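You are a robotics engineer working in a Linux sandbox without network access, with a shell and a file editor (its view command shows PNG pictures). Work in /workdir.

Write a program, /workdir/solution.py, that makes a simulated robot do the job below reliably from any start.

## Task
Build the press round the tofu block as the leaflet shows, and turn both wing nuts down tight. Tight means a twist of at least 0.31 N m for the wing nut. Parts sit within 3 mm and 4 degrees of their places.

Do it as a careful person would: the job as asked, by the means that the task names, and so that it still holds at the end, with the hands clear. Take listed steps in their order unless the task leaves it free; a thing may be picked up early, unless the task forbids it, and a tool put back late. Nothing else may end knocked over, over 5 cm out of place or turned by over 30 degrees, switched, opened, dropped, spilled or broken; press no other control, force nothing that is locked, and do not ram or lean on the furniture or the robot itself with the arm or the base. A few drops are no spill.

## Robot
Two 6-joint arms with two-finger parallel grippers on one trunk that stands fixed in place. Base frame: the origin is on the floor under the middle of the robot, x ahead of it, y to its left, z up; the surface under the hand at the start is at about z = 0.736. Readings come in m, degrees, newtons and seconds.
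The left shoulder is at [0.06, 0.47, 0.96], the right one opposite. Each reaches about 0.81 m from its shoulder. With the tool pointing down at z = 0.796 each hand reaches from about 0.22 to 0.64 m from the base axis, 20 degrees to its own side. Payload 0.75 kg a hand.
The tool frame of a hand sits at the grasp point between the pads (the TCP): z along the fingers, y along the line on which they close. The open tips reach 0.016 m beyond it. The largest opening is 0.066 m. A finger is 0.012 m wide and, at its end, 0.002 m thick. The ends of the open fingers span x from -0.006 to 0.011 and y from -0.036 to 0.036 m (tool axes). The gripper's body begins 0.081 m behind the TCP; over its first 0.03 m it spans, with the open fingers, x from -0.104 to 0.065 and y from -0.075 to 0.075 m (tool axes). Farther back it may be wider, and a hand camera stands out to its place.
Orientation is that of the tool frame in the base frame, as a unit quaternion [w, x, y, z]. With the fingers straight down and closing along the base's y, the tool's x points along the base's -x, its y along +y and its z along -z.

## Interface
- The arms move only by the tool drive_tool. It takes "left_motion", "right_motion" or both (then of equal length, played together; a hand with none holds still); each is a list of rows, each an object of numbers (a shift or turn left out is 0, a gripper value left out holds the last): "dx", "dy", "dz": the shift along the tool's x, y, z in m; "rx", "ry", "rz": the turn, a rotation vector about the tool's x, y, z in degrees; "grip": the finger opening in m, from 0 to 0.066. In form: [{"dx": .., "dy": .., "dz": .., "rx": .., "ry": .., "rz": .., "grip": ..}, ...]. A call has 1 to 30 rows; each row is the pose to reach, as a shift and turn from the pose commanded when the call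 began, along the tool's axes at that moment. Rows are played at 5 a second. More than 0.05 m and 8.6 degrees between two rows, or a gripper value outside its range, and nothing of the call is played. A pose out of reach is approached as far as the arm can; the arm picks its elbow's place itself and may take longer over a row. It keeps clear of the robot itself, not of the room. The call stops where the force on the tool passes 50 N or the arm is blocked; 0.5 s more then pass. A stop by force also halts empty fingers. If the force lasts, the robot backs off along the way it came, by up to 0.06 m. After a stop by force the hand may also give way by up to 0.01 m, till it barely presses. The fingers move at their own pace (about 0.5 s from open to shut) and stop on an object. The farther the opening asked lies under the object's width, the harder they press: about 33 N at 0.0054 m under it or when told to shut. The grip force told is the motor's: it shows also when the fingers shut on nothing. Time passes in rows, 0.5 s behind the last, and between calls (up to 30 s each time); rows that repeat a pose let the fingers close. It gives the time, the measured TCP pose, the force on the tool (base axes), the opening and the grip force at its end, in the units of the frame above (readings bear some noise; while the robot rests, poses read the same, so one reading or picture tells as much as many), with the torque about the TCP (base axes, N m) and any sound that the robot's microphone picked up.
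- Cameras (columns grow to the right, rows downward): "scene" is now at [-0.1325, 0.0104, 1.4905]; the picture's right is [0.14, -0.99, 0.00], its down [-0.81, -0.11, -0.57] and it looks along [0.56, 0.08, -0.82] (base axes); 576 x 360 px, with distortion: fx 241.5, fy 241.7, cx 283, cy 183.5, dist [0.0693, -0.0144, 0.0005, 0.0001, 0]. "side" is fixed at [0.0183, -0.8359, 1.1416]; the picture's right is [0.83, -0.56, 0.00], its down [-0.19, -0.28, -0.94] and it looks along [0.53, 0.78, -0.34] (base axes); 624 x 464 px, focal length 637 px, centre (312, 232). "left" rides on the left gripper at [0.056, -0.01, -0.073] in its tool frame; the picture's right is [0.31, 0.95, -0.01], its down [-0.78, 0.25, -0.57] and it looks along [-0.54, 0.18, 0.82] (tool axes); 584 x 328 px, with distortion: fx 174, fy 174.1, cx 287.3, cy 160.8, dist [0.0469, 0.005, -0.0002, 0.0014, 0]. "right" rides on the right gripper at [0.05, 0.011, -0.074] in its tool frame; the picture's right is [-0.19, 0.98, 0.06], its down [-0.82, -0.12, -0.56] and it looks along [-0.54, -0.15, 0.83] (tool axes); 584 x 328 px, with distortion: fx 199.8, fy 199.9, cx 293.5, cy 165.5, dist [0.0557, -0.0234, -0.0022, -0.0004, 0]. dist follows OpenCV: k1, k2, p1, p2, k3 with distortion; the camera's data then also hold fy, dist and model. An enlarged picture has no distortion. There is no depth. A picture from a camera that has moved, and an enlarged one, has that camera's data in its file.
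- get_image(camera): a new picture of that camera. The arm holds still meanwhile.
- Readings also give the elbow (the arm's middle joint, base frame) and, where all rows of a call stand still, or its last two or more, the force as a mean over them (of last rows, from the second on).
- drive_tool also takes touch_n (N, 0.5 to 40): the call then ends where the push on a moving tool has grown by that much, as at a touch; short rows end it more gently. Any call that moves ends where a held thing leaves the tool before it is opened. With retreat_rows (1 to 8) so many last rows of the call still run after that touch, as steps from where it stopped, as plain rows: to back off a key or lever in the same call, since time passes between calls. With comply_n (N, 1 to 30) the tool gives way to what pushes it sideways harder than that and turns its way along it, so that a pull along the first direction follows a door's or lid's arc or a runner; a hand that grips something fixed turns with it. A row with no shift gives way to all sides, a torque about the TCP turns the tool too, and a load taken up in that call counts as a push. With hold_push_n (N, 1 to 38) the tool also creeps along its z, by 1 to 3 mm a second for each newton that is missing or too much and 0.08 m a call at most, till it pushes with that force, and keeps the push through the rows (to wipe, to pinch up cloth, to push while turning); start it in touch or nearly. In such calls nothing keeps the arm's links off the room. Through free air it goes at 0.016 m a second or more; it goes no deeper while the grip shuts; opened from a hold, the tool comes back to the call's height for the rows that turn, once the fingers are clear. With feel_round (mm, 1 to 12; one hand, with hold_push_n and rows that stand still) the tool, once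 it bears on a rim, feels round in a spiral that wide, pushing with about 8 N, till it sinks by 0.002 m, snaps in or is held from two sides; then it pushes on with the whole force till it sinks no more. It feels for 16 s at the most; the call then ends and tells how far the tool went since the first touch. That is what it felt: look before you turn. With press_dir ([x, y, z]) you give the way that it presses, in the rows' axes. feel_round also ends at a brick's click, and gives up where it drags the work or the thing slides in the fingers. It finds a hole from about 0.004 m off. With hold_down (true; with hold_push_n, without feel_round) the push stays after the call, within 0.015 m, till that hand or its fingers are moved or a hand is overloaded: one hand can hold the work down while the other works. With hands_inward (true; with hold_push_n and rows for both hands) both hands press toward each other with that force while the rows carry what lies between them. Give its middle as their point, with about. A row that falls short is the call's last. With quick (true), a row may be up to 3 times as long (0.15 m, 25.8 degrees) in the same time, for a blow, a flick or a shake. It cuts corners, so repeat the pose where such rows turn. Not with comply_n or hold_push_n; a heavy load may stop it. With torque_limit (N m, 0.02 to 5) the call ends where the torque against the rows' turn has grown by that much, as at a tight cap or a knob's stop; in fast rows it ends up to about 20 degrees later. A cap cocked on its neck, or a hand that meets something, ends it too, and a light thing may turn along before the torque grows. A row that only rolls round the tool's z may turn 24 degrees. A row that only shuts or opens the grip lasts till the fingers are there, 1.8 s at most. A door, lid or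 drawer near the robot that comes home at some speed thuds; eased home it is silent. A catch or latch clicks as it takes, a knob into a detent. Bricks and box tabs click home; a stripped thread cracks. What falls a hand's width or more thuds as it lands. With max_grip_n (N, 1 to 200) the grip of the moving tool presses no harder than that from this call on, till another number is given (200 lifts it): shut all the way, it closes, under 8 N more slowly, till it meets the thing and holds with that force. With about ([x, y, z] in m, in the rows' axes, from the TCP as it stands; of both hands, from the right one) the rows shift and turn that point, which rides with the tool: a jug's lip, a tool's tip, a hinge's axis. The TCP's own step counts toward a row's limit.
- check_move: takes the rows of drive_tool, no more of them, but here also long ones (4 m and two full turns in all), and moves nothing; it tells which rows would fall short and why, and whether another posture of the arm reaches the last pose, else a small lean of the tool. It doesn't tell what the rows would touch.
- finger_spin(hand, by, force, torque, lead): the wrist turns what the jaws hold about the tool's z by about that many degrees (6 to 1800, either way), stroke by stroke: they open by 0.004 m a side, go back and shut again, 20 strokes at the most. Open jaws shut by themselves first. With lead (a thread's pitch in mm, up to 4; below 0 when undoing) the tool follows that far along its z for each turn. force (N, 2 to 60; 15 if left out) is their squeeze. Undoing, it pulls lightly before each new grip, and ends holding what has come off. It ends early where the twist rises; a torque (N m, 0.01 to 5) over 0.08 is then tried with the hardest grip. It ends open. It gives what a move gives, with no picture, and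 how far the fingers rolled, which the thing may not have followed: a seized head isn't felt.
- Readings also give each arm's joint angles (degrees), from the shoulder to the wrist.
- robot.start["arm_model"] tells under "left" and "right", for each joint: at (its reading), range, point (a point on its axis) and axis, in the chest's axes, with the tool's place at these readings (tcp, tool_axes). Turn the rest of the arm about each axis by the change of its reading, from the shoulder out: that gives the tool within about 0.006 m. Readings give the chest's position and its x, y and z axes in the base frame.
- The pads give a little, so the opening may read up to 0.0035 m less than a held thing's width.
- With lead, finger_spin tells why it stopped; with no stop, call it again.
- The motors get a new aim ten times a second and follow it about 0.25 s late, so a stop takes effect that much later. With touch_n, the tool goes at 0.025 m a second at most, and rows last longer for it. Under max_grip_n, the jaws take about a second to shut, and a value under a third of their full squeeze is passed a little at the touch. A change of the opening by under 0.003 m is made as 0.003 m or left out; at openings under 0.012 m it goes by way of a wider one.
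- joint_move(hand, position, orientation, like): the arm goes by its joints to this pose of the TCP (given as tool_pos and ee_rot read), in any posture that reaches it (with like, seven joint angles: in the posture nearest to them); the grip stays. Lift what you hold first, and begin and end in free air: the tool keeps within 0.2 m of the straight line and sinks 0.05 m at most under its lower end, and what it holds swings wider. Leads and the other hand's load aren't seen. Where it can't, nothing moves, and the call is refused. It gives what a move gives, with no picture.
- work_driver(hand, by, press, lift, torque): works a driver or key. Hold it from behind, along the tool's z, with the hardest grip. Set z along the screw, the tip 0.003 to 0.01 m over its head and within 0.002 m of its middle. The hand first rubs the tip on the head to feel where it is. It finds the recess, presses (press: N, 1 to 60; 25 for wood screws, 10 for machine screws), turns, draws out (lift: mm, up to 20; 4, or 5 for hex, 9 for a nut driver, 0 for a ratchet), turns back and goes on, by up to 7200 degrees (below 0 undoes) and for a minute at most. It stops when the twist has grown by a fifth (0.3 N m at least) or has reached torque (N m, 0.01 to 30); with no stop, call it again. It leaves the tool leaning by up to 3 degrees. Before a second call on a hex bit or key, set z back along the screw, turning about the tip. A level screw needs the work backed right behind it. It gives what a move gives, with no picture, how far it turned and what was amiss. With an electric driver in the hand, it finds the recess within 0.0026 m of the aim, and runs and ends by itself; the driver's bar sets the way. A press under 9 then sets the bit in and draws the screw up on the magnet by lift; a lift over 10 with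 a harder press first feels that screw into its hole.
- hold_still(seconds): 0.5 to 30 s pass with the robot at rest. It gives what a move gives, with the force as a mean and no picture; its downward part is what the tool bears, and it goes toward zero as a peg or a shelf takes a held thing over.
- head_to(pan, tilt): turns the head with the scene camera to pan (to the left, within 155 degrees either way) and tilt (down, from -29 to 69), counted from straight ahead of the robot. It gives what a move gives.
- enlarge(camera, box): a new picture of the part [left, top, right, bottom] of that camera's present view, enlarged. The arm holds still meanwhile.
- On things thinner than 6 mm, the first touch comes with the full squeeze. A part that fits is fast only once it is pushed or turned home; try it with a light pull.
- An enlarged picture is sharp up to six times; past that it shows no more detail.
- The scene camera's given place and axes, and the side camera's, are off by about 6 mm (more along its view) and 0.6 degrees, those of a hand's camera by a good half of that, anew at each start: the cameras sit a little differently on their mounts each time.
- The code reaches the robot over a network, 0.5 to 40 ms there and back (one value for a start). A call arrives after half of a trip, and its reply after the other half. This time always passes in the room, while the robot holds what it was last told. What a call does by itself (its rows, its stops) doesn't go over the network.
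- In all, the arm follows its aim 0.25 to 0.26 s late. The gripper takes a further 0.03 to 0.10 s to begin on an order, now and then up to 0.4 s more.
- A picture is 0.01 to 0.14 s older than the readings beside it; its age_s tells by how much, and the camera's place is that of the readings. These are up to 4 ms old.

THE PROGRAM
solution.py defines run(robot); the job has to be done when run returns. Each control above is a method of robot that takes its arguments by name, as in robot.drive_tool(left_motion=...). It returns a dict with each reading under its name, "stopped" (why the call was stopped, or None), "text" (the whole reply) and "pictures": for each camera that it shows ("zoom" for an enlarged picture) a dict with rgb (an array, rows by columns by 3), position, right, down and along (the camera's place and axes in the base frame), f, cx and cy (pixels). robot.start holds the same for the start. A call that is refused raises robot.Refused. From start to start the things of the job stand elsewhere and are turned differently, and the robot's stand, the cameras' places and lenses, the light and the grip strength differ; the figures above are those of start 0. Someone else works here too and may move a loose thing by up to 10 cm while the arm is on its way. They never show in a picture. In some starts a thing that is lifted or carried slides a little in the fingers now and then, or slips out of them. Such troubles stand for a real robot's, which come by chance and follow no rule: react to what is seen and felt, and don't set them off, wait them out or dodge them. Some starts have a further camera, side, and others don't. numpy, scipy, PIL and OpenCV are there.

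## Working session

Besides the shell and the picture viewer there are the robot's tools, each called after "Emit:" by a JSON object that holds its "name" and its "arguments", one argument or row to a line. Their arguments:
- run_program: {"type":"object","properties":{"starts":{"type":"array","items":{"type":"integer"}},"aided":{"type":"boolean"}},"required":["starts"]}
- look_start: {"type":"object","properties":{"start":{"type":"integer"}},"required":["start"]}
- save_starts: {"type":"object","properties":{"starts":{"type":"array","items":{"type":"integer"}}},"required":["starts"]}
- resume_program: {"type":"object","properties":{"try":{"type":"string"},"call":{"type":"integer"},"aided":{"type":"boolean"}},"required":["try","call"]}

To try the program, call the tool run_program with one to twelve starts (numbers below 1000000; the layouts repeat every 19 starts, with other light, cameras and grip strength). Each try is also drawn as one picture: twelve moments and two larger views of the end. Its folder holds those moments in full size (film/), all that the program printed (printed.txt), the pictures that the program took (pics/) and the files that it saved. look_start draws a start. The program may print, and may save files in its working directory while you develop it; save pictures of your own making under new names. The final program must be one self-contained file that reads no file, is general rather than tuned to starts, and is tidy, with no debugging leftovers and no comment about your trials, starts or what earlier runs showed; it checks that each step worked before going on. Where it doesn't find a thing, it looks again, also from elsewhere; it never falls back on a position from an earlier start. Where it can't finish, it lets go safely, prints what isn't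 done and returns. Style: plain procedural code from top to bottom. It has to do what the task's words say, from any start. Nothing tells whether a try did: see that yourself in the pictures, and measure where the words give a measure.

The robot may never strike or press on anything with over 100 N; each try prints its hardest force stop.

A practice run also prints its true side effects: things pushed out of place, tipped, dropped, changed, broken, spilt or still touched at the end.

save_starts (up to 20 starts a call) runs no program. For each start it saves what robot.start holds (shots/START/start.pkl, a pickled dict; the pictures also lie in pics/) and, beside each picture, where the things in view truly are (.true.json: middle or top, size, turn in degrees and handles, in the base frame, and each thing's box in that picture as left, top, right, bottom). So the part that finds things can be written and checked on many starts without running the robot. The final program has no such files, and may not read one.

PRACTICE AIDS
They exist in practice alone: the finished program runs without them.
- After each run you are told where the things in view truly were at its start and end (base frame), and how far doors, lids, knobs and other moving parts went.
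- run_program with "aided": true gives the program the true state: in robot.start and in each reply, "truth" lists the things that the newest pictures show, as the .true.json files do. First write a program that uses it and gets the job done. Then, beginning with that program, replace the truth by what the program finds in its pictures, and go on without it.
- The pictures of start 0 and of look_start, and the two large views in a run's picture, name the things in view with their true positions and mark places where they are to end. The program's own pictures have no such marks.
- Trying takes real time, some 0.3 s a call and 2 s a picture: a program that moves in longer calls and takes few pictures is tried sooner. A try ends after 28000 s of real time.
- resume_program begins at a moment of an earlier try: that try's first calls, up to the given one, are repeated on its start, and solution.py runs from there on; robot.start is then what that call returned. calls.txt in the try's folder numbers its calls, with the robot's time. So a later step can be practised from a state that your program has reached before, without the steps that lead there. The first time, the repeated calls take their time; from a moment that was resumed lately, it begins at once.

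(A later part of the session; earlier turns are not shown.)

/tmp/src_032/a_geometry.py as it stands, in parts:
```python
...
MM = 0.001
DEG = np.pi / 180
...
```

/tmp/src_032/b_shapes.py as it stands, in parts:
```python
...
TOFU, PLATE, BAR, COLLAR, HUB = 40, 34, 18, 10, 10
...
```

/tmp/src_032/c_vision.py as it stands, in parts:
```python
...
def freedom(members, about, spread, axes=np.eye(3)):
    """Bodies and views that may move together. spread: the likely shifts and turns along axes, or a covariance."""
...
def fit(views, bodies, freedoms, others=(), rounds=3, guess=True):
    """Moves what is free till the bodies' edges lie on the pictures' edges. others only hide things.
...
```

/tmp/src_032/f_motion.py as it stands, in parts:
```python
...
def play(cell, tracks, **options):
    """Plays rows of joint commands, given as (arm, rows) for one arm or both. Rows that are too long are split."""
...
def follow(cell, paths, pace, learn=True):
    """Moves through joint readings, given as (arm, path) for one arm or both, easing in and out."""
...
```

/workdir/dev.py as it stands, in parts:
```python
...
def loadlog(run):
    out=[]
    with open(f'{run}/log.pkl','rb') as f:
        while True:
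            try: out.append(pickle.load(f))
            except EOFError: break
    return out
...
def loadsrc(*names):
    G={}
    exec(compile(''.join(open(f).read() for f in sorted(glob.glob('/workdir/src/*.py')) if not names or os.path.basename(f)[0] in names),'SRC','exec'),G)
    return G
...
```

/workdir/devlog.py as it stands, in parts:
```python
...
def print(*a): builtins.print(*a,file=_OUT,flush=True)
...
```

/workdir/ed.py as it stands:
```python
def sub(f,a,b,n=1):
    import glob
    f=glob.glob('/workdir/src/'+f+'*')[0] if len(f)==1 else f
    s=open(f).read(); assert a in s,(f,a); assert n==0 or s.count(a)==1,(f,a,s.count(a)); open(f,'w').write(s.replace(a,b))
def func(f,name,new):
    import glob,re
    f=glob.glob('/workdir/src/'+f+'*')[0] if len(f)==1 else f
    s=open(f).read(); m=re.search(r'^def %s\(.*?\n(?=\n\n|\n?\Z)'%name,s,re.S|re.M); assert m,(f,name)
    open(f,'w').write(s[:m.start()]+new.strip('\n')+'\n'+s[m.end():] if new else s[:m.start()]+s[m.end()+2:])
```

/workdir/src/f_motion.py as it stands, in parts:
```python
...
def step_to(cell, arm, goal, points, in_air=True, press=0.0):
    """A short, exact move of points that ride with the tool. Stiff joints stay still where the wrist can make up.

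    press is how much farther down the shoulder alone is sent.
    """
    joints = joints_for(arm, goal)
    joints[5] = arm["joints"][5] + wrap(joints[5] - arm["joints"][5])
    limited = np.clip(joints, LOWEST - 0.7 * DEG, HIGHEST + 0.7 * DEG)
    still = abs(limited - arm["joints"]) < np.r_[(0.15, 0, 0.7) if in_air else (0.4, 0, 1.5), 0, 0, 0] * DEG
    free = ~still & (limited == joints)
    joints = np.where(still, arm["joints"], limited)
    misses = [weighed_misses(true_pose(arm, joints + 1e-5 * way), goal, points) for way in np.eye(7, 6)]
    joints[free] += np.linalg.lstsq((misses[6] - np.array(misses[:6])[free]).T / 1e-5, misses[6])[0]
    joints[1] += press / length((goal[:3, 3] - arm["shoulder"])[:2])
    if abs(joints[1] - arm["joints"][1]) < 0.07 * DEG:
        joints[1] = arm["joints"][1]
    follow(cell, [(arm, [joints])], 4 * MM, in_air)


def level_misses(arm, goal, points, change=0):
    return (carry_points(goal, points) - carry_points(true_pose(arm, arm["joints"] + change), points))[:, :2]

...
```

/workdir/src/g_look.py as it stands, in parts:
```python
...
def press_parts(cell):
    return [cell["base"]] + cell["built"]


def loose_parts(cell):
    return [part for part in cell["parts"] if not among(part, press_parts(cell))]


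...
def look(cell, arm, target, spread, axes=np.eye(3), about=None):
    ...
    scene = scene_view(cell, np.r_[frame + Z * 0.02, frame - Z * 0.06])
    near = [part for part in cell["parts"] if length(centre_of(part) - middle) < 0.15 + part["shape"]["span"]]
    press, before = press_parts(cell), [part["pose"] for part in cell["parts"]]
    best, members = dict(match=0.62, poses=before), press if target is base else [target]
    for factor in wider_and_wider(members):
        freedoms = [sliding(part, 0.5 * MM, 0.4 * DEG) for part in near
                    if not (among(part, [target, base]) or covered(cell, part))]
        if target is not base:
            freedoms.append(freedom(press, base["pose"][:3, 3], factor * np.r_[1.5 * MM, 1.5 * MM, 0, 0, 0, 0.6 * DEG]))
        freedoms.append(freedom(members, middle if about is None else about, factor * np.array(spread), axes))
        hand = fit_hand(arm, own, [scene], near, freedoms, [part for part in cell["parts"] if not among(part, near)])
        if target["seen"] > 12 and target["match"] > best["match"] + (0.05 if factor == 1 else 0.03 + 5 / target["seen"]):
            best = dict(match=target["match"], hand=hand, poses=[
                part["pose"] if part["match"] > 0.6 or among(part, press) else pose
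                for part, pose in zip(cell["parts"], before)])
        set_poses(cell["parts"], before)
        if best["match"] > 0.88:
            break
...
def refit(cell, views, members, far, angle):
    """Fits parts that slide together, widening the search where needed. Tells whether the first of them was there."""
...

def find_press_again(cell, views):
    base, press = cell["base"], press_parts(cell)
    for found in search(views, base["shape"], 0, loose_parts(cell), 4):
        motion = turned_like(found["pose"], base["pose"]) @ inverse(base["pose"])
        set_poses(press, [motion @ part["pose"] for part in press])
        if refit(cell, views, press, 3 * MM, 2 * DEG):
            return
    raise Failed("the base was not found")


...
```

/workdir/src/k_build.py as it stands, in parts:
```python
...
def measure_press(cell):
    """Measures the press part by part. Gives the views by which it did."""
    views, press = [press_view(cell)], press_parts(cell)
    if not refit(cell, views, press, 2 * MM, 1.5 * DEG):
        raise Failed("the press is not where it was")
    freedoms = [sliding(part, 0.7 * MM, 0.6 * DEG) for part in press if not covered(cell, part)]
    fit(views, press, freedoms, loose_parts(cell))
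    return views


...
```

View /tmp/m.png

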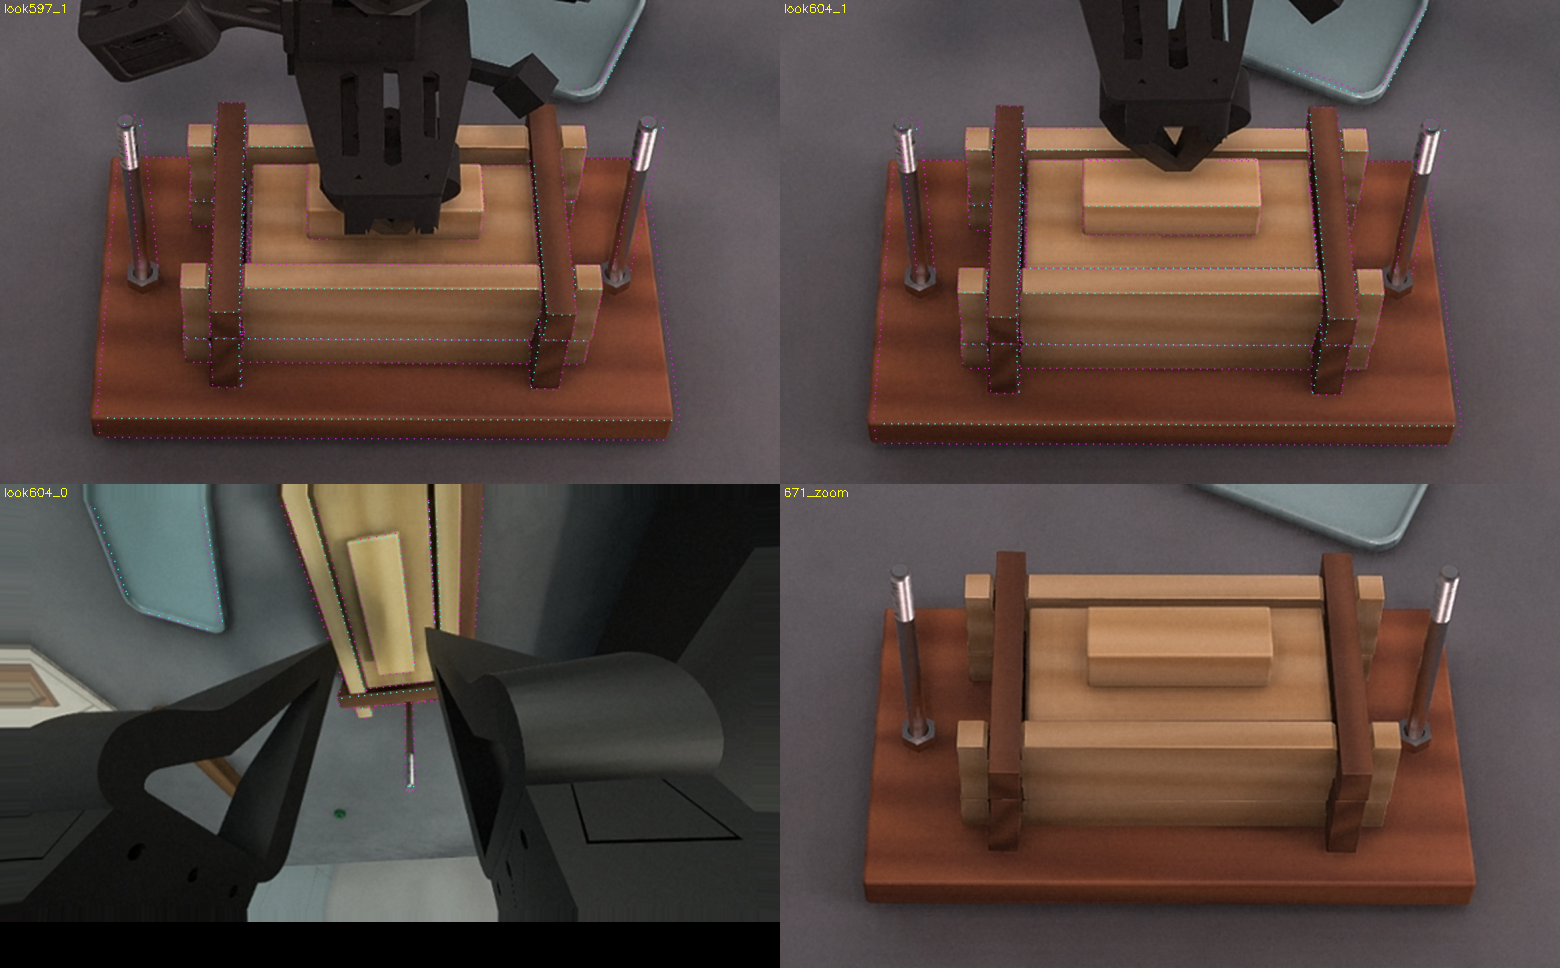

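```bash
cd /workdir && cat jl.py | head -30; cat > /tmp/a.py <<'E'
from dev import *
import sys
np.set_printoptions(suppress=True,precision=1,linewidth=200)
G=loadsrc()
L=loadlog('runs/'+sys.argv[1]); a,b=map(int,sys.argv[2:4])
for name,kw,r in L:
    if a<=r['n']<=b and 'left_tool_pos' in r:
        for s in('left','right'):
            m=kw.get(s+'_motion')
            if m: print(r['n'],s[0],len(m),'cmd',np.array([m[-1][k] for k in('dx','dy','dz')])*1e3,np.array([m[-1][k] for k in('rx','ry','rz')]),'pos',np.array(r[s+'_tool_pos'])*1e3,'J',np.delete(r[s+'_joint angles'],2),'F',np.array(r[s+'_contact_force']).round())
E
cp /tmp/a.py jr.py; PYTHONPATH=$PYTHONPATH:/workdir python jr.py 035_start138 584 602; cat src/e_kinematics.py | sed -n 1,70p
```

```text
# jl.py run side first last [cell.pkl]: commands vs joints, as changes
from sim import *
import glob
np.set_printoptions(precision=2,suppress=True,linewidth=200,sign=' ',floatmode='fixed')
def track(run,side,cellf=None):
    L=loadlog(run)
    st=pickle.load(open('shots/0/start.pkl','rb'))
    arm=new_arm(st,side); cmd=None
    if cellf:
        c=pickle.load(open(cellf,'rb')); arm=[x for x in c['arms'] if x['side']==side][0]; cmd=arm_frames(arm,arm['command'])[-1]
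    for name,kw,r in L:
        if name=='joint_move' and kw['hand']==side:
            cmd=shift(kw['position']); cmd[:3,:3]=Rotation.from_quat(np.roll(kw['orientation'],-1)).as_matrix()
        elif name=='drive_tool' and side+'_motion' in kw and cmd is not None:
            w=kw[side+'_motion'][-1]; cmd=cmd@shift([w['dx'],w['dy'],w['dz']])@turn(np.r_[w['rx'],w['ry'],w['rz']]*DEG)
        else: continue
        note_readings(arm,r); yield r['n'],len(kw.get(side+'_motion',[])),arm['joints'].copy(),solve_joints(arm,cmd),r
if __name__=='__main__':
    run=glob.glob('/workdir/runs/%03d_*'%int(sys.argv[1]) if sys.argv[1].isdigit() else '/workdir/runs/'+sys.argv[1])[0]; side=sys.argv[2]; a,b=int(sys.argv[3]),int(sys.argv[4])
    q0=c0=0
    for n,rows,q,c,r in track(run,side,*sys.argv[5:]):
        if a<=n<=b: print(n,'%2d'%rows,'dc',wrap(c-c0)[:5]/DEG,'dq',wrap(q-q0)[:5]/DEG,'c-q',wrap(c-q)/DEG)
        q0,c0=q,c
584 r 3 cmd [0.1 0.  0. ] [-0.  0.  0.] pos [352.2 -29.6 859.2] J [ 56.3  41.1  66.    0.4  73.  -29.2] F [1. 1. 0.]
585 r 3 cmd [ 0.  0. -0.] [0. 0. 0.] pos [352.2 -29.6 859.2] J [ 56.3  41.1  66.    0.4  73.  -29.2] F [1. 1. 0.]
586 r 5 cmd [ 1.1 -0.1  7.9] [-0.2  0.6 -0. ] pos [352.  -29.6 857.3] J [ 56.3  41.3  66.    0.4  73.  -29.2] F [ 0. -1.  1.]
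587 r 5 cmd [ 0.2 -0.   2.3] [-0.1  0.2  0. ] pos [352.5 -28.7 856.9] J [ 56.3  41.3  66.    0.4  72.6 -29.2] F [1. 0. 1.]
588 r 6 cmd [0.6 0.2 2. ] [-0.1  0.3  0. ] pos [351.2 -30.3 853.4] J [ 56.3  41.7  66.    0.5  73.  -29.2] F [-2. -3.  0.]
589 r 5 cmd [-0.8 -0.3  2.2] [ 0.  -0.1 -0. ] pos [350.8 -30.8 850.2] J [ 56.3  42.   66.    0.5  73.  -29.2] F [-4. -5. -0.]
590 r 5 cmd [-0.3 -0.2  2.1] [0. 0. 0.] pos [351.  -30.5 848. ] J [ 56.3  42.3  66.    0.5  72.7 -29.2] F [-4. -5. -0.]
591 r 5 cmd [-0.1 -0.1  2.1] [-0.   0.1 -0. ] pos [351.6 -29.8 846.4] J [ 56.3  42.4  66.    0.5  72.4 -29.2] F [-3. -4.  2.]
592 r 5 cmd [0.1 0.1 2.2] [-0.1  0.1 -0. ] pos [351.8 -29.1 843.9] J [ 56.3  42.7  66.    0.5  72.1 -29.2] F [-2. -4.  0.]
593 r 5 cmd [0.9 0.2 2.1] [-0.1  0.3  0. ] pos [351.  -30.6 841.2] J [ 56.3  43.   66.    0.4  72.3 -29.3] F [-3. -4. -0.]
594 r 5 cmd [ -1.5  -0.9 -12.6] [ 1.2 -2.1  0. ] pos [352.5 -28.6 842.4] J [ 56.3  42.6  66.5   0.4  71.1 -29.3] F [ 5.  7. -2.]
595 r 6 cmd [ 9.2  5.  23.3] [-1.9  3.4  0. ] pos [349.1 -33.9 836. ] J [ 56.3  42.8  67.6   0.3  71.3 -29.3] F [-1.  1.  2.]
598 r 3 cmd [-1.9 -2.  -0. ] [ 0.6 -0.5 -0.1] pos [349.6 -33.1 835.4] J [ 56.3  42.8  67.5   0.3  71.  -29.3] F [-1. -2.  9.]
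599 r 3 cmd [-1.  -1.6 -0. ] [ 0.5 -0.3 -0.1] pos [351.1 -32.4 834.9] J [ 56.3  42.8  67.6   0.1  70.5 -29.4] F [-2. -2.  8.]
600 r 1 cmd [ -2.1  -1.2 -11.1] [ 0.6 -1.   0. ] pos [351.4 -32.4 835.6] J [ 56.3  42.8  67.6   0.   70.5 -29.4] F [3. 2. 2.]
601 r 4 cmd [0. 0. 0.] [0. 0. 0.] pos [351.4 -32.5 836.1] J [ 56.3  42.7  67.6   0.   70.6 -29.4] F [2. 4. 0.]
602 r 15 cmd [  0.   -3.4 -64.7] [ 0.4 -0.9  0.3] pos [351.7 -33.4 890.5] J [ 56.2  39.3  63.1   0.   78.7 -29.7] F [-0. -1. -3.]
# ---------------------------------------------------------------- the arms' kinematics
# Joints, in radians and with the same sense on both sides: waist, shoulder, elbow, forearm roll, wrist, hand roll.

UPPER_ARM, UPPER_ARM_LEAN, FOREARM, HAND = 0.30585, 11.22 * DEG, 0.3, 0.2
JOINT_AXES = np.array([Z, Y, Y, Z, Y, Z])
LOWEST = np.array([-150, -60, 26, -100, 14, -168]) * DEG
HIGHEST = np.array([150, 69, 150, 100, 120, 168]) * DEG
MIDDLE = np.array([0.45, 0, TABLE])


def solve_joints(arm, poses):
    """The joints that give these tool poses. Out of reach, the elbow comes out below its limit."""
    axes = poses[..., :3, :3]
    wrist = poses[..., :3, 3] - HAND * axes[..., 2] - arm["shoulder"]
    span = np.linalg.norm(wrist, axis=-1)
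    waist = np.arctan2(wrist[..., 1], wrist[..., 0])
    bend = np.arccos(np.clip((span ** 2 - UPPER_ARM ** 2 - FOREARM ** 2) / (2 * UPPER_ARM * FOREARM), -1, 1))
    upper = np.arccos(wrist[..., 2] / span) - np.arctan2(FOREARM * np.sin(bend), UPPER_ARM + FOREARM * np.cos(bend))
    forearm = Rotation.from_euler("ZY", np.stack([waist, upper + bend], -1)).as_matrix()
    rest = np.swapaxes(forearm, -1, -2) @ axes
    return np.stack([waist, upper - UPPER_ARM_LEAN, bend + UPPER_ARM_LEAN, np.arctan2(rest[..., 1, 2], rest[..., 0, 2]),
                     np.arccos(np.clip(rest[..., 2, 2], -1, 1)), np.arctan2(rest[..., 2, 1], -rest[..., 2, 0])], -1)


def arm_frames(arm, joints):
    """The frame behind each joint, and last the tool's."""
    elbow = UPPER_ARM * (np.sin(UPPER_ARM_LEAN) * X + np.cos(UPPER_ARM_LEAN) * Z)
    frames = [shift(arm["shoulder"])]
    for link, axis, angle in zip((0, 0, elbow, FOREARM * Z, 0, 0), JOINT_AXES, joints):
        frames.append(frames[-1] @ shift(link) @ turn(axis * angle))
    return np.array(frames[1:] + [frames[-1] @ shift(HAND * Z)])


def within_limits(joints):
    return ((joints > LOWEST) & (joints < HIGHEST)).all(-1)


# ---------------------------------------------------------------- where a hand truly is
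# An arm's error is a shift and turn of the whole arm, a stretch of the room, a shift of the tool, the joints' offsets,
# a wobble of two wrist joints, and a remainder that holds only near the present pose. A Kalman filter follows it.

WHOLE, STRETCH, TOOL, OFFSETS, WOBBLE, LOCAL = slice(6), 6, slice(7, 10), slice(10, 16), slice(16, 20), slice(20, 26)
ERROR_SPREAD = np.r_[[10 * MM] * 3, [0.6 * DEG] * 3, 0.015, [0.8 * MM] * 3, np.r_[0.7, 0.4, 0.3, 2.2, 2.4, 1.8] * DEG,
                     [0.15 * DEG] * 4, [0.35 * MM] * 3, [0.07 * DEG] * 3]


def joint_offsets(error, joints):
    offsets = error[OFFSETS] + 0 * joints
    offsets[..., 3:5] += error[WOBBLE][:2] * np.sin(joints[..., 3:5]) + error[WOBBLE][2:] * np.cos(joints[..., 3:5])
    return offsets


def stretched(poses, factor):
    poses = np.array(poses)
    poses[..., :3, 3] = MIDDLE + (poses[..., :3, 3] - MIDDLE) * factor
    return poses


def true_pose(arm, joints, change=0):
    """Where the tool is when the joints read so."""
    error = arm["error"] + change
    pose = stretched(arm_frames(arm, joints + joint_offsets(error, joints))[-1], 1 + error[STRETCH])
    return twist(error[WHOLE], MIDDLE) @ pose @ shift(error[TOOL]) @ twist(error[LOCAL], 0 * Z)


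def hand_pose(arm):
    return true_pose(arm, arm["joints"])


def joints_for(arm, poses):
```

```bash
cd /workdir; cat > /tmp/a.py <<'E'
import glob,re,numpy as np,collections
N=collections.Counter(); J=collections.defaultdict(list)
for r in sorted(glob.glob('runs/03[45]*')):
    kind=None; placing=False; worst=0; tilt=0
    for l in open(r+'/out.txt'):
        m=re.match(r'PLAN (.*?) \d',l)
        if m: kind=m[1]; placing=False
        if l.startswith('   aim'): placing=True; worst=0; at=0; tilt=0
        m=re.match(r'\s+sink (\S+) \[(.*)\]',l)
        if m and placing:
            v=np.array(m[2].split(),float); d=np.hypot(*v[:2]); tilt=np.hypot(*v[3:5])
            if d>worst: worst,at=d,v[2]
        if l.startswith('   PLACED') and placing:
            J[kind].append((worst,at,tilt)); placing=False
for k,v in J.items():
    v=np.array(v); print(k,len(v),'worst pct',np.percentile(v[:,0],[50,80,95]).round(1),'tilt',np.percentile(v[:,2],[50,95]).round(1),[(round(a,1),round(b)) for a,b,c in v.tolist() if a>3.2])
E
python /tmp/a.py
```

```text
tofu 22 worst pct [1.  1.4 2.2] tilt [0.3 0.6] []
narrow side 45 worst pct [0.9 1.4 2. ] tilt [0.4 0.8] []
wide end 45 worst pct [1.6 2.  2.9] tilt [0.5 1. ] [(3.5, 18)]
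wide side 44 worst pct [1.7 2.  2.4] tilt [0.4 1.1] []
narrow end 44 worst pct [1.4 1.7 2.5] tilt [0.5 1.1] [(3.5, 18)]
plate 22 worst pct [1.4 1.9 2.4] tilt [0.7 1.4] [(4.8, -3)]
bar 21 worst pct [1.8 2.  2.2] tilt [0.8 1.1] []
collar 42 worst pct [1.2 1.5 1.9] tilt [0.6 1.1] []
```

```bash
cd /workdir && cat > /tmp/a.py <<'E'
import sys,re,numpy as np,pickle,glob
from dev import loadlog
for s in sys.argv[1:]:
    run='runs/'+s; LL=loadlog(run); L={r['n']:r for n,k,r in LL}; K={r['n']:k for n,k,r in LL}; size=pickle.load(open(glob.glob(run+'/cell*')[0],'rb'))['size']*1e3
    z=lambda t:(t['foot_top_z'][0]+t['foot_top_z'][1]+t['centre'][2])/3*1e3
    print(s,'%.3f'%size); n0=n=0; rows=[]
    for l in open(run+'/out.txt'):
        m=re.match(r'\s+\[(\d+)\] look',l)
        if m: n=int(m[1])
        if l.startswith('  STROKE'): what=l.split()[4]
        if l.startswith('   PUSHED'): what='P'+l.split()[1][0]+l.split()[2]
        if l.startswith('  PLATE'):
            T=sum((L[i].get('truth') or [] for i in range(n,n-7,-1)),[]); b=[t for t in T if t['name']=='press base'][0]; z0=z(b)-69*size; o=[]
            for name,mid in (('tofu block',46),('pressing plate',83),('cross bar',109),('press collar',123),('wing nut',137.9)):
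                for side in ((0,1) if mid>120 else (None,)):
                    t=[t for t in T if t['name']==name and (side is None or (t['centre'][1]>b['centre'][1])==side)]
                    o.append('%4.1f'%(z(t[0])-z0-mid*size) if t else '  - ')
            tw=[(i,L[i]) for i in range(n0,n) if 'torque_limit' in K[i]]
            e=' '.join('T %.2f Fz %2.0f'%(tw[-1][1][a+'_ft_torque'][2],tw[-1][1][a+'_contact_force'][2]) for a in('right','left')) if tw else ''
            rows.append('  %-6s t%s p%s b%s c%s %s n%s %s  %s'%(what,*o,e)); n0=n
    k=min(i for i,r in enumerate(rows) if 'tips' in r); print(*rows[k-1:],sep='\n')
E
cp /tmp/a.py zs.py; PYTHONPATH=$PYTHONPATH:/workdir python zs.py 035_start133 035_start96 035_start135 035_start136 035_start102
```

```text
035_start133 1.031
  twirl  t 0.0 p-0.1 b 0.1 c-0.3 -0.3 n 1.3  2.0  T 0.10 Fz -2 T -0.09 Fz -0
  tips   t 0.0 p-0.1 b 0.1 c-0.3 -0.3 n 0.6  1.3  T 0.12 Fz  1 T 0.06 Fz  5
  tips   t 0.0 p-0.1 b 0.1 c-0.3 -0.3 n 0.6  0.6  T -0.04 Fz  0 T 0.09 Fz  2
  tips   t 0.0 p-0.1 b 0.1 c-0.3 -0.3 n 0.3  0.3  T 0.10 Fz  4 T 0.09 Fz -2
  tips   t-0.3 p-0.8 b-0.6 c-0.3 -0.3 n-0.4 -0.4  T 0.13 Fz  2 T 0.12 Fz  0
  tips   t-0.6 p-1.4 b-1.2 c-1.3 -1.3 n-1.0 -1.0  T 0.10 Fz -0 T 0.07 Fz  2
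  tips   t-1.0 p-1.8 b-1.9 c-2.0 -2.0 n-1.7 -1.7  T 0.14 Fz  1 T 0.11 Fz -1
  tips   t-1.0 p-2.1 b-1.9 c-2.3 -2.3 n-2.0 -2.0  T -0.14 Fz  0 T -0.12 Fz -0
  Pr45   t-1.3 p-2.1 b-2.2 c-2.3 -2.3 n-2.0 -2.0  
  Pl1    t-1.3 p-2.1 b-2.2 c-2.3 -2.3 n-2.0 -2.0  
  tips   t-1.3 p-2.1 b-2.2 c-2.3 -2.3 n-2.0 -2.0  T -0.15 Fz  1 T -0.02 Fz  1
  Pr43   t-1.3 p-2.4 b-2.2 c-2.3 -2.3 n-2.4 -2.0  
  Pr15   t-1.3 p-2.4 b-2.2 c-2.3 -2.3 n-2.4 -2.0  
  Pl-0   t-1.3 p-2.4 b-2.2 c-2.3 -2.3 n-2.4 -2.0  
  Pr1    t-1.3 p-2.4 b-2.2 c-2.3 -2.3 n-2.4 -2.0  
035_start96 1.082
  twirl  t-0.1 p-0.2 b 0.0 c-0.1 -0.1 n 1.1  1.8  T 0.10 Fz  2 T -0.03 Fz  2
  tips   t-0.1 p-0.2 b 0.0 c-0.1 -0.1 n 0.8  1.4  T 0.12 Fz  1 T 0.06 Fz -0
  tips   t-0.1 p-0.2 b 0.0 c-0.1 -0.1 n 0.1  0.8  T 0.05 Fz  0 T 0.10 Fz  0
  tips   t-0.1 p-0.5 b 0.0 c-0.8 -0.1 n-0.6 -0.2  T 0.10 Fz  1 T 0.12 Fz  0
  tips   t-0.4 p-1.2 b-1.0 c-1.4 -0.8 n-1.2 -0.9  T 0.09 Fz  1 T 0.12 Fz  2
  tips   t-0.4 p-1.5 b-1.3 c-1.4 -1.4 n-1.2 -1.2  T -0.02 Fz  0 T 0.09 Fz  0
  tips   t-1.1 p-2.2 b-2.0 c-1.8 -2.1 n-1.9 -2.2  T -0.09 Fz  2 T -0.10 Fz -0
  Pr1    t-1.1 p-2.2 b-2.0 c-1.8 -2.1 n-1.9 -2.2  
  Pl2    t-1.1 p-2.2 b-2.0 c-1.8 -2.1 n-1.9 -2.2  
  Pl0    t-1.1 p-2.2 b-2.0 c-1.8 -2.1 n-1.9 -2.2  
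  Pr1    t-1.1 p-2.2 b-2.0 c-1.8 -2.1 n-1.9 -2.2  
035_start135 0.963
  twirl  t 0.1 p 0.2 b 0.2 c 0.0  0.0 n 1.7  1.7  T -0.08 Fz  0 T 0.05 Fz -0
  tips   t 0.1 p 0.2 b 0.2 c 0.0  0.0 n 1.3  1.3  T 0.13 Fz  1 T 0.06 Fz  0
  tips   t 0.1 p 0.2 b 0.2 c 0.0  0.0 n 0.7  0.7  T 0.11 Fz  4 T 0.13 Fz -1
  tips   t 0.1 p 0.2 b 0.2 c 0.0  0.0 n-0.0 -0.0  T 0.09 Fz  0 T 0.13 Fz  0
  tips   t-0.2 p-0.1 b-0.2 c-0.3 -0.3 n-0.0 -0.0  T -0.24 Fz  0 T -0.26 Fz  0
  Pr41   t-0.2 p-0.1 b-0.2 c-0.3 -0.3 n-0.0 -0.0  
  Pl32   t-0.2 p-0.1 b-0.2 c-0.3 -0.3 n-0.0 -0.0  
  Pr4    t-0.2 p-0.1 b-0.2 c-0.3 -0.3 n-0.0 -0.0  
  Pl1    t-0.2 p-0.1 b-0.2 c-0.3 -0.3 n-0.0 -0.0  
035_start136 1.026
  twirl  t-0.1 p-0.0 b-0.0 c 0.3  0.3 n 1.0  1.7  T 0.08 Fz -0 T -0.04 Fz  0
  tips   t-0.1 p-0.0 b-0.0 c 0.3  0.3 n 0.7  1.0  T 0.13 Fz  0 T 0.06 Fz  0
  tips   t-0.1 p-0.0 b 0.3 c 0.3  0.3 n-0.0  0.7  T 0.10 Fz -0 T 0.11 Fz  0
  tips   t-0.4 p-0.4 b-0.7 c-0.7 -0.4 n-0.7 -0.0  T 0.13 Fz -1 T 0.13 Fz -0
  tips   t-0.1 p-0.0 b-0.0 c 0.3 -0.1 n-0.0 -0.0  T 0.11 Fz -4 T -0.57 Fz -0
  Pl-0   t-0.1 p-0.0 b-0.0 c 0.3 -0.1 n-0.0 -0.0  
  tips   t-0.1 p-0.0 b-0.0 c 0.3 -0.1 n-0.0 -0.0  T -0.67 Fz  0 T 0.01 Fz -0
  Pr-1   t-0.1 p-0.0 b-0.0 c 0.3 -0.1 n-0.0 -0.0  
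  Pl0    t-0.1 p-0.0 b-0.0 c 0.3 -0.1 n-0.0 -0.0  
  Pr-0   t-0.1 p-0.0 b-0.0 c 0.3 -0.1 n-0.0 -0.0  
035_start102 1.036
  twirl  t 0.2 p 0.2 b-0.1 c 0.1  0.1 n 0.9  0.9  T 0.08 Fz  1 T -0.04 Fz  1
  tips   t 0.2 p 0.2 b-0.1 c 0.1  0.1 n 0.6  0.6  T 0.08 Fz  0 T 0.12 Fz -0
  tips   t 0.2 p 0.2 b-0.1 c 0.1  0.1 n-0.1 -0.1  T 0.13 Fz  3 T 0.12 Fz -1
  tips   t-0.2 p-0.5 b-0.8 c-0.6 -0.6 n-0.7 -0.7  T 0.18 Fz  1 T 0.17 Fz -1
  tips   t-0.2 p-0.5 b-0.8 c-0.6 -0.6 n-0.7 -0.7  T -0.07 Fz  2 T -0.10 Fz  0
  Pr5    t-0.2 p-0.5 b-0.8 c-0.6 -0.6 n-0.7 -0.7  
  Pl6    t-0.2 p-0.5 b-0.8 c-0.6 -0.6 n-0.7 -0.7  
  Pr1    t-0.2 p-0.5 b-0.8 c-0.6 -0.6 n-0.7 -0.7  
  Pl1    t-0.2 p-0.5 b-0.8 c-0.6 -0.6 n-0.7 -0.7  
```

```bash
cd /workdir && cat > /tmp/a.py <<'E'
from dev import loadlog
import numpy as np
for s in ('035_start133','035_start96','035_start134','035_start136','034_start58'):
    LL=loadlog('runs/'+s); seen=[]
    for n,k,r in LL:
        for t in r.get('truth') or []:
            if t['name']=='tofu block' and t['centre'][0]<.37: seen.append((r['n'],t))
    print(s,seen[len(seen)//2],seen[-1][0],{k:v for k,v in seen[-1][1].items() if k in('size','foot_top_z','tilt')})
print([t for t in LL[-1][2]['truth'] if t['name']=='wing nut'])
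E
PYTHONPATH=$PYTHONPATH:/workdir python /tmp/a.py | cut -c1-700; grep -h WIND runs/035_start13[35]/out.txt | cut -c1-420;  PYTHONPATH=$PYTHONPATH:/workdir python zs.py 034_start101 034_start96 | head -44
```

```text
035_start133 (903, {'name': 'tofu block', 'centre': [0.351, -0.041, 0.784], 'size': [0.118, 0.052, 0.041], 'yaw': 90.0, 'tilt': 0, 'foot_top_z': [0.763, 0.805]}) 1692 {'size': [0.118, 0.052, 0.041], 'tilt': 0, 'foot_top_z': [0.762, 0.803]}
035_start96 (778, {'name': 'tofu block', 'centre': [0.341, -0.035, 0.798], 'size': [0.123, 0.054, 0.043], 'yaw': 90.0, 'tilt': 0, 'foot_top_z': [0.776, 0.819]}) 1422 {'size': [0.123, 0.054, 0.043], 'tilt': 0, 'foot_top_z': [0.775, 0.818]}
035_start134 (867, {'name': 'tofu block', 'centre': [0.338, -0.036, 0.798], 'size': [0.123, 0.054, 0.043], 'yaw': 91.0, 'tilt': 0, 'foot_top_z': [0.776, 0.819]}) 1639 {'size': [0.123, 0.054, 0.043], 'tilt': 0, 'foot_top_z': [0.775, 0.818]}
035_start136 (811, {'name': 'tofu block', 'centre': [0.352, -0.034, 0.795], 'size': [0.117, 0.051, 0.041], 'yaw': -91.0, 'tilt': 0, 'foot_top_z': [0.774, 0.815]}) 1513 {'size': [0.117, 0.051, 0.041], 'tilt': 0, 'foot_top_z': [0.774, 0.815]}
034_start58 (1132, {'name': 'tofu block', 'centre': [0.341, -0.036, 0.798], 'size': [0.123, 0.054, 0.043], 'yaw': 90.0, 'tilt': 0, 'foot_top_z': [0.776, 0.819]}) 2159 {'size': [0.123, 0.054, 0.043], 'tilt': 0, 'foot_top_z': [0.775, 0.818]}
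[{'name': 'wing nut', 'centre': [0.344, 0.078, 0.897], 'size': [0.045, 0.017, 0.022], 'yaw': 136.0, 'tilt': 0, 'foot_top_z': [0.886, 0.908]}, {'name': 'wing nut', 'centre': [0.345, -0.145, 0.894], 'size': [0.045, 0.017, 0.022], 'yaw': 64.0, 'tilt': 1, 'foot_top_z': [0.883, 0.905]}]
   WIND right t2322 -4.6:0.05 -2.7:0.09 -0.7:0.11 1.2:0.07 3.0:0.11 4.8:0.12 6.8:0.10 8.7:0.11 10.2:0.11 12.4:0.08 13.9:0.14 16.5:0.06 18.2:0.06 19.8:0.13 21.6:0.13 23.0:0.12 24.9:0.12 27.0:0.08 28.5:0.10 30.4:0.15 32.4:0.11 34.2:0.12 36.2:0.14 38.1:0.12 39.7:0.13 41.4:0.13 43.1:0.15 45.0:0.09
   WIND left t2346 -5.4:0.06 -3.2:0.08 -1.7:0.10 0.5:0.11 1.0:0.72 1.5:0.74 1.6:0.85 2.3:0.72 2.5:0.81 2.6:1.05
   WIND right t2398 -5.2:0.11 -3.2:0.07 -1.9:0.05 0.7:0.10 2.3:0.12 4.4:0.15 5.7:0.20 7.5:0.21 9.1:0.15 10.6:0.19 12.3:0.21 13.9:0.20 15.3:0.15 17.3:0.25 18.6:0.23 20.2:0.24 21.4:0.22 23.2:0.27 24.4:0.25 26.2:0.35 27.3:0.28 28.6:0.32 29.7:0.36 31.2:0.37 32.3:0.40 33.3:0.38 34.5:0.44 35.6:0.44 36.6:0.44 37.6:0.46 38.5:0.49 39.3:0.48 40.1:0.48 41.2:0.54 41.9:0.55 42.7:0.54 43.5:0.54 44.0:0.53
   WIND right t2436 -5.8:0.07 -3.7:0.02 -1.8:0.04 -0.0:0.14 1.2:0.41 2.0:0.59 2.9:0.62 3.2:0.66 3.6:0.64 4.4:0.66 4.8:0.61 5.1:0.63 6.1:0.68 6.4:0.67 6.8:0.68 7.2:0.64 8.2:0.71 8.5:0.72 8.9:0.68 9.4:0.74 9.8:0.70 10.5:0.71 10.8:0.68 11.3:0.79 11.9:0.78 12.4:0.79 12.7:0.66 13.2:0.78 13.7:0.81 14.2:0.83 14.6:0.81 15.1:0.83 15.5:0.78 16.0:0.79 16.4:0.82 16.8:0.91
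   WIND left t2449 -5.4:0.03 -3.2:0.04 -0.9:0.05 0.1:0.41 0.2:0.94
   WIND right t2471 -5.0:0.11 -3.2:0.12 -1.5:0.13 0.1:0.19 1.2:0.35 1.5:0.82 2.4:0.91
   WIND right t1967 -5.5:0.08 -3.5:0.05 -1.6:0.13 0.1:0.29 1.4:0.27 2.9:0.31 4.1:0.33 5.3:0.35 6.5:0.34 7.5:0.39 8.6:0.40 10.1:0.41 10.8:0.42 12.0:0.45 13.1:0.46 14.1:0.42 15.4:0.52 16.1:0.47 17.3:0.53 17.9:0.45 18.5:0.48 19.9:0.51 20.4:0.56 20.9:0.53 21.8:0.59 22.3:0.57 23.1:0.53 24.0:0.60 24.5:0.59 25.1:0.63 25.7:0.64 26.1:0.60 26.9:0.63 27.3:0.62 28.2:0.64 28.5:0.61 28.8:0.62 29.6:0.66 29.9:0.67 30.7:0.65 31.0:0.7
   WIND left t2024 -5.1:0.09 -3.3:0.07 -1.6:0.14 -0.8:0.51 0.4:0.47 1.0:0.51 2.1:0.54 2.8:0.55 3.7:0.47 4.4:0.47 5.8:0.51 6.3:0.52 7.0:0.52 8.0:0.55 8.7:0.57 9.4:0.52 10.2:0.58 10.9:0.59 11.4:0.58 12.1:0.61 12.6:0.59 13.4:0.64 13.8:0.61 14.8:0.65 15.0:0.45 15.9:0.63 16.5:0.72 17.0:0.65 17.6:0.64 18.1:0.67 18.6:0.70 19.0:0.67 19.5:0.71 20.1:0.76 20.6:0.72 21.1:0.71 21.6:0.67 22.1:0.70 22.5:0.71 23.2:0.77 23.6:0.67 24.
   WIND right t2048 -5.5:0.07 -3.8:0.07 -1.5:0.09 -0.6:0.28 0.4:0.70 0.7:0.85 1.1:0.67 1.5:0.76 2.3:0.75 2.8:0.81 3.3:0.60 3.6:0.86 4.0:0.79 4.5:0.77 4.8:0.76 5.4:1.00
   WIND left t2069 -5.1:0.06 -3.2:0.04 -1.4:0.13 -0.1:0.33 0.3:0.77 0.7:0.72 1.2:0.93
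034_start101 0.996
  twirl  t-0.1 p 0.1 b 0.1 c 0.2  0.2 n 1.3  1.3  T -0.06 Fz -1 T 0.09 Fz -0
  tips   t-0.1 p 0.1 b 0.1 c 0.2  0.2 n 1.3  1.3  T 0.09 Fz  5 T 0.07 Fz  1
  tips   t-0.1 p 0.1 b 0.1 c 0.2  0.2 n 0.3  1.3  T 0.06 Fz  0 T 0.04 Fz -1
  tips   t-0.1 p 0.1 b 0.1 c-0.5  1.2 n-0.7  1.3  T 0.10 Fz  0 T 0.00 Fz  1
  tips   t-0.1 p 0.1 b 0.1 c-0.8  0.9 n-0.7  1.3  T 0.06 Fz  1 T 0.00 Fz -0
  tips   t-0.1 p-0.9 b-0.5 c-1.8  0.9 n-1.7  1.3  T 0.09 Fz -0 T 0.00 Fz  0
  tips   t-0.7 p-0.9 b-0.9 c-2.1  0.9 n-1.7  1.3  T 0.10 Fz  0 T -0.01 Fz  1
  tips   t-0.7 p-0.9 b-0.9 c-2.1  0.9 n-1.7  1.3  T -0.15 Fz -0 T 0.00 Fz -0
  Pr41   t-0.7 p-0.9 b-0.9 c-2.5  0.9 n-2.3  1.3  
  tips   t-0.7 p-0.9 b-0.9 c-2.5  0.9 n-2.3  1.3  T -0.50 Fz  0 T -0.25 Fz  5
  Pr11   t-0.7 p-0.9 b-0.9 c-2.5  0.9 n-2.3  1.3  
  Pl41   t-0.7 p-0.9 b-0.9 c-2.5  0.5 n-2.3  1.0  
  tips   t-0.7 p-0.9 b-0.9 c-2.5  0.5 n-2.3  1.0  T -0.05 Fz  0 T -0.33 Fz  4
  Pl23   t-0.7 p-0.9 b-0.9 c-2.1  0.5 n-2.3  0.3  
  tips   t-0.7 p-0.9 b-0.9 c-2.1  0.5 n-2.3  0.3  T -0.03 Fz  0 T -0.36 Fz  3
  Pl17   t-0.7 p-0.9 b-0.9 c-2.1  0.5 n-2.3  0.3  
  tips   t-0.7 p-0.9 b-0.9 c-2.1  0.5 n-2.3  0.3  T -0.03 Fz  2 T -0.38 Fz -0
  Pl40   t-0.7 p-0.9 b-0.9 c-2.1  0.2 n-2.0  0.3  
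  tips   t-0.7 p-0.9 b-0.9 c-2.1  0.2 n-2.0  0.3  T -0.02 Fz  0 T -0.48 Fz  1
  Pl14   t-0.7 p-0.9 b-0.9 c-2.1  0.2 n-2.0  0.3  
  tips   t-0.7 p-0.9 b-0.9 c-2.1  0.2 n-2.0  0.3  T -0.02 Fz  2 T -0.47 Fz  0
  Pl40   t-0.7 p-0.9 b-1.2 c-2.1  0.2 n-2.0  0.3  
  tips   t-0.7 p-0.9 b-1.2 c-2.1  0.2 n-2.0  0.3  T 0.00 Fz  0 T -0.52 Fz  2
  Pl22   t-0.7 p-0.9 b-0.9 c-1.8  0.2 n-2.0  0.3  
  Pr-0   t-0.7 p-0.9 b-0.9 c-1.8  0.2 n-2.0  0.3  
  Pl1    t-0.7 p-0.9 b-0.9 c-1.8  0.2 n-2.0  0.3  
034_start96 1.083
  twirl  t-0.1 p-0.2 b 0.0 c-0.1 -0.1 n 1.7  0.7  T -0.06 Fz -0 T 0.06 Fz  0
  tips   t-0.1 p-0.2 b 0.0 c-0.1 -0.1 n 1.7  0.7  T 0.06 Fz  0 T -0.05 Fz -0
  twirl  t-0.1 p-0.2 b 0.0 c-0.1 -0.1 n 1.4  0.7  T 0.08 Fz  1 T 0.05 Fz -2
  tips   t-0.1 p-0.2 b 0.0 c-0.1 -0.1 n 0.7  0.7  T 0.06 Fz  1 T -0.01 Fz  1
  tips   t-0.1 p-0.2 b 0.0 c-0.1 -0.1 n 0.4  0.7  T 0.08 Fz  0 T -0.03 Fz  3
  tips   t-0.1 p-0.2 b 0.0 c-0.5  0.5 n-0.3  0.7  T 0.08 Fz  0 T -0.01 Fz  0
  tips   t-0.1 p-0.5 b 0.0 c-1.5  1.2 n-1.3  0.7  T 0.05 Fz -1 T 0.00 Fz  3
  tips   t-0.1 p-0.5 b 0.0 c-1.5  0.9 n-1.3  0.7  T -0.04 Fz  4 T -0.03 Fz -0
  Pr5    t-0.1 p-0.5 b 0.0 c-1.5  1.2 n-1.3  0.7  
  tips   t-0.4 p-0.8 b-0.3 c-1.5  0.5 n-1.3  0.7  T -0.01 Fz  1 T 0.10 Fz  0
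  tips   t-0.4 p-0.8 b-0.6 c-1.5 -0.5 n-1.3 -0.3  T -0.01 Fz -0 T 0.07 Fz -0
  tips   t-0.4 p-1.2 b-1.0 c-1.5 -0.8 n-1.3 -0.6  T 0.05 Fz  1 T 0.14 Fz -0
  tips   t-0.4 p-1.5 b-1.3 c-1.5 -1.5 n-1.3 -1.3  T -0.07 Fz -0 T 0.11 Fz  0
  tips   t-0.8 p-1.5 b-2.0 c-1.5 -1.8 n-1.3 -1.9  T 0.04 Fz -2 T -0.07 Fz  0
  Pl4    t-0.8 p-1.5 b-2.0 c-1.5 -1.8 n-1.3 -1.9  
  Pr4    t-0.8 p-1.5 b-2.0 c-1.5 -1.8 n-1.3 -1.9  
```

```bash
cd /workdir
cat > /tmp/e.py <<'E'
from ed import *
sub('f','(0.4, 0, 1.5)','(0.4, 0, 1.9)')
sub('f','''    press is how much farther down the shoulder alone is sent.
''','''    press is how much farther down the shoulder alone is sent. A stiff joint that sticks is eased, lest it slip later.
''')
sub('f','''    follow(cell, [(arm, [joints])], 4 * MM, in_air)
''','''    follow(cell, [(arm, [joints])], 4 * MM, in_air)
    stuck = (joints - arm["joints"]) * ~still * [1, 0, 1, 0, 0, 0]
    if not in_air and abs(stuck).max() > 0.3 * DEG:
        play(cell, [(arm, [arm["command"] - stuck])])
''')
sub('g','''            freedoms.append(freedom(press, base["pose"][:3, 3], factor * np.r_[1.5 * MM, 1.5 * MM, 0, 0, 0, 0.6 * DEG]))
''','''            freedoms += [freedom(group, base["pose"][:3, 3], share * np.r_[1.5 * MM, 1.5 * MM, 0, 0, 0, 0.6 * DEG])
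                         for group, share in ((press, factor), (frame_parts(cell), 0.5)) if group]
''')
sub('g','''def loose_parts(cell):''','''def frame_parts(cell):
    """The boards and the plate, which can slide on the base together."""
    return cell["built"][1:10]


def loose_parts(cell):''')
sub('g','''def find_press_again(cell, views):''','''def refit_press(cell, views):
    """Fits the press as a whole and, if that suits it badly, base and frame apart. Tells whether it was there."""
    if refit(cell, views, press_parts(cell), 2 * MM, 1.5 * DEG) and cell["base"]["match"] > 0.85:
        return True
    print('  BASE APART', cell["base"]["match"])
    if frame_parts(cell):
        refit(cell, views, frame_parts(cell)[::-1], 2 * MM, 1.5 * DEG)
    return refit(cell, views, [cell["base"]], 2 * MM, 1.5 * DEG)


def find_press_again(cell, views):''')
sub('g','if refit(cell, views, press, 3 * MM, 2 * DEG):','if refit_press(cell, views):')
sub('g','if not refit(cell, views, press, 2 * MM, 1.5 * DEG):','if not refit_press(cell, views):')
sub('k','if not refit(cell, views, press, 2 * MM, 1.5 * DEG):','if not refit_press(cell, views):')
sub('k','''    fit(views, press, freedoms, loose_parts(cell))
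''','''    freedoms.append(freedom(frame_parts(cell), cell["base"]["pose"][:3, 3], [0.7 * MM, 0.7 * MM, 0, 0, 0, 0.3 * DEG]))
    fit(views, press, freedoms, loose_parts(cell))
''')
E
PYTHONPATH=$PYTHONPATH:/workdir python /tmp/e.py; cat x2.py
```

```text
T0=time.time(); PICS=[]; _play=play
def snap(cell,tag):
    pose=cell["scene"]["pose"]
    PICS.append((tag,cell['robot'].last['time'],enlarged(cell,"scene",pose,carry_points(cell["base"]["pose"],1.1*cell["base"]["shape"]["corners"])),[dict(a) for a in cell['arms']],[p['pose'] for p in cell['parts']]))
def spy(cell,tracks,**k):
    try: _play(cell,tracks,**k)
    finally:
        nuts=built_nuts(cell)
        if not any(n['seated'] for n in nuts) and np.mean([nut_height(cell,n) for n in nuts])<1.3*MM and (k or len(tracks)==2):
            snap(cell,'roll' if 'torque_limit' in k else 'back' if not k else 'open' if tracks[0][0]['grip']==OPEN else 'close')
def run(robot):
    import traceback
    global straighten,play,covered
    for k in ('narrow side','wide end','wide side','narrow end'): del STEPS[k]
    STEPS['plate']=(STEPS['plate'][0],0,()); straighten=inspect; covered=lambda c,p:False
    for k in ('narrow side board','wide end board','wide side board','narrow end board'): del KIND[k]
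    try:
        cell=begin(robot); bad=0
        while steps_left(cell)[0] not in('dish','tightening'):
            try: do_step(cell,steps_left(cell)[0],0); save(cell)
            except Failed as e:
                print('Trouble',e); bad+=1; recover(cell)
                if bad>3: raise
        play=spy; tighten_nuts(cell); truth(cell,say)
    except Exception as e: print(traceback.format_exc()); say('EXC',repr(e)[:200])
    for tag,t,pic,arms,poses in PICS:
        set_poses(cell['parts'],poses); v=[make_view(pic,cell['scene']['grey'],cell['scene']['pose'],arm_bodies(dict(arms=arms)),cell['parts'])]; press=press_parts(cell)
        refit(cell,v,press,2*MM,1.5*DEG)
        for i in range(2): fit(v,press[:4],[sliding(p,0.7*MM,0.6*DEG) for p in press[:4]],press[4:])
        print('M',tag,'%.1f'%t,*['%.2f %.2f'%(*((inverse(press[0]['pose'])@p['pose'])[:2,3]/MM),) for p in press[1:4]],*['%.2f'%a['twist'] for a in arms])
    say('real %.0f'%(time.time()-T0))
```

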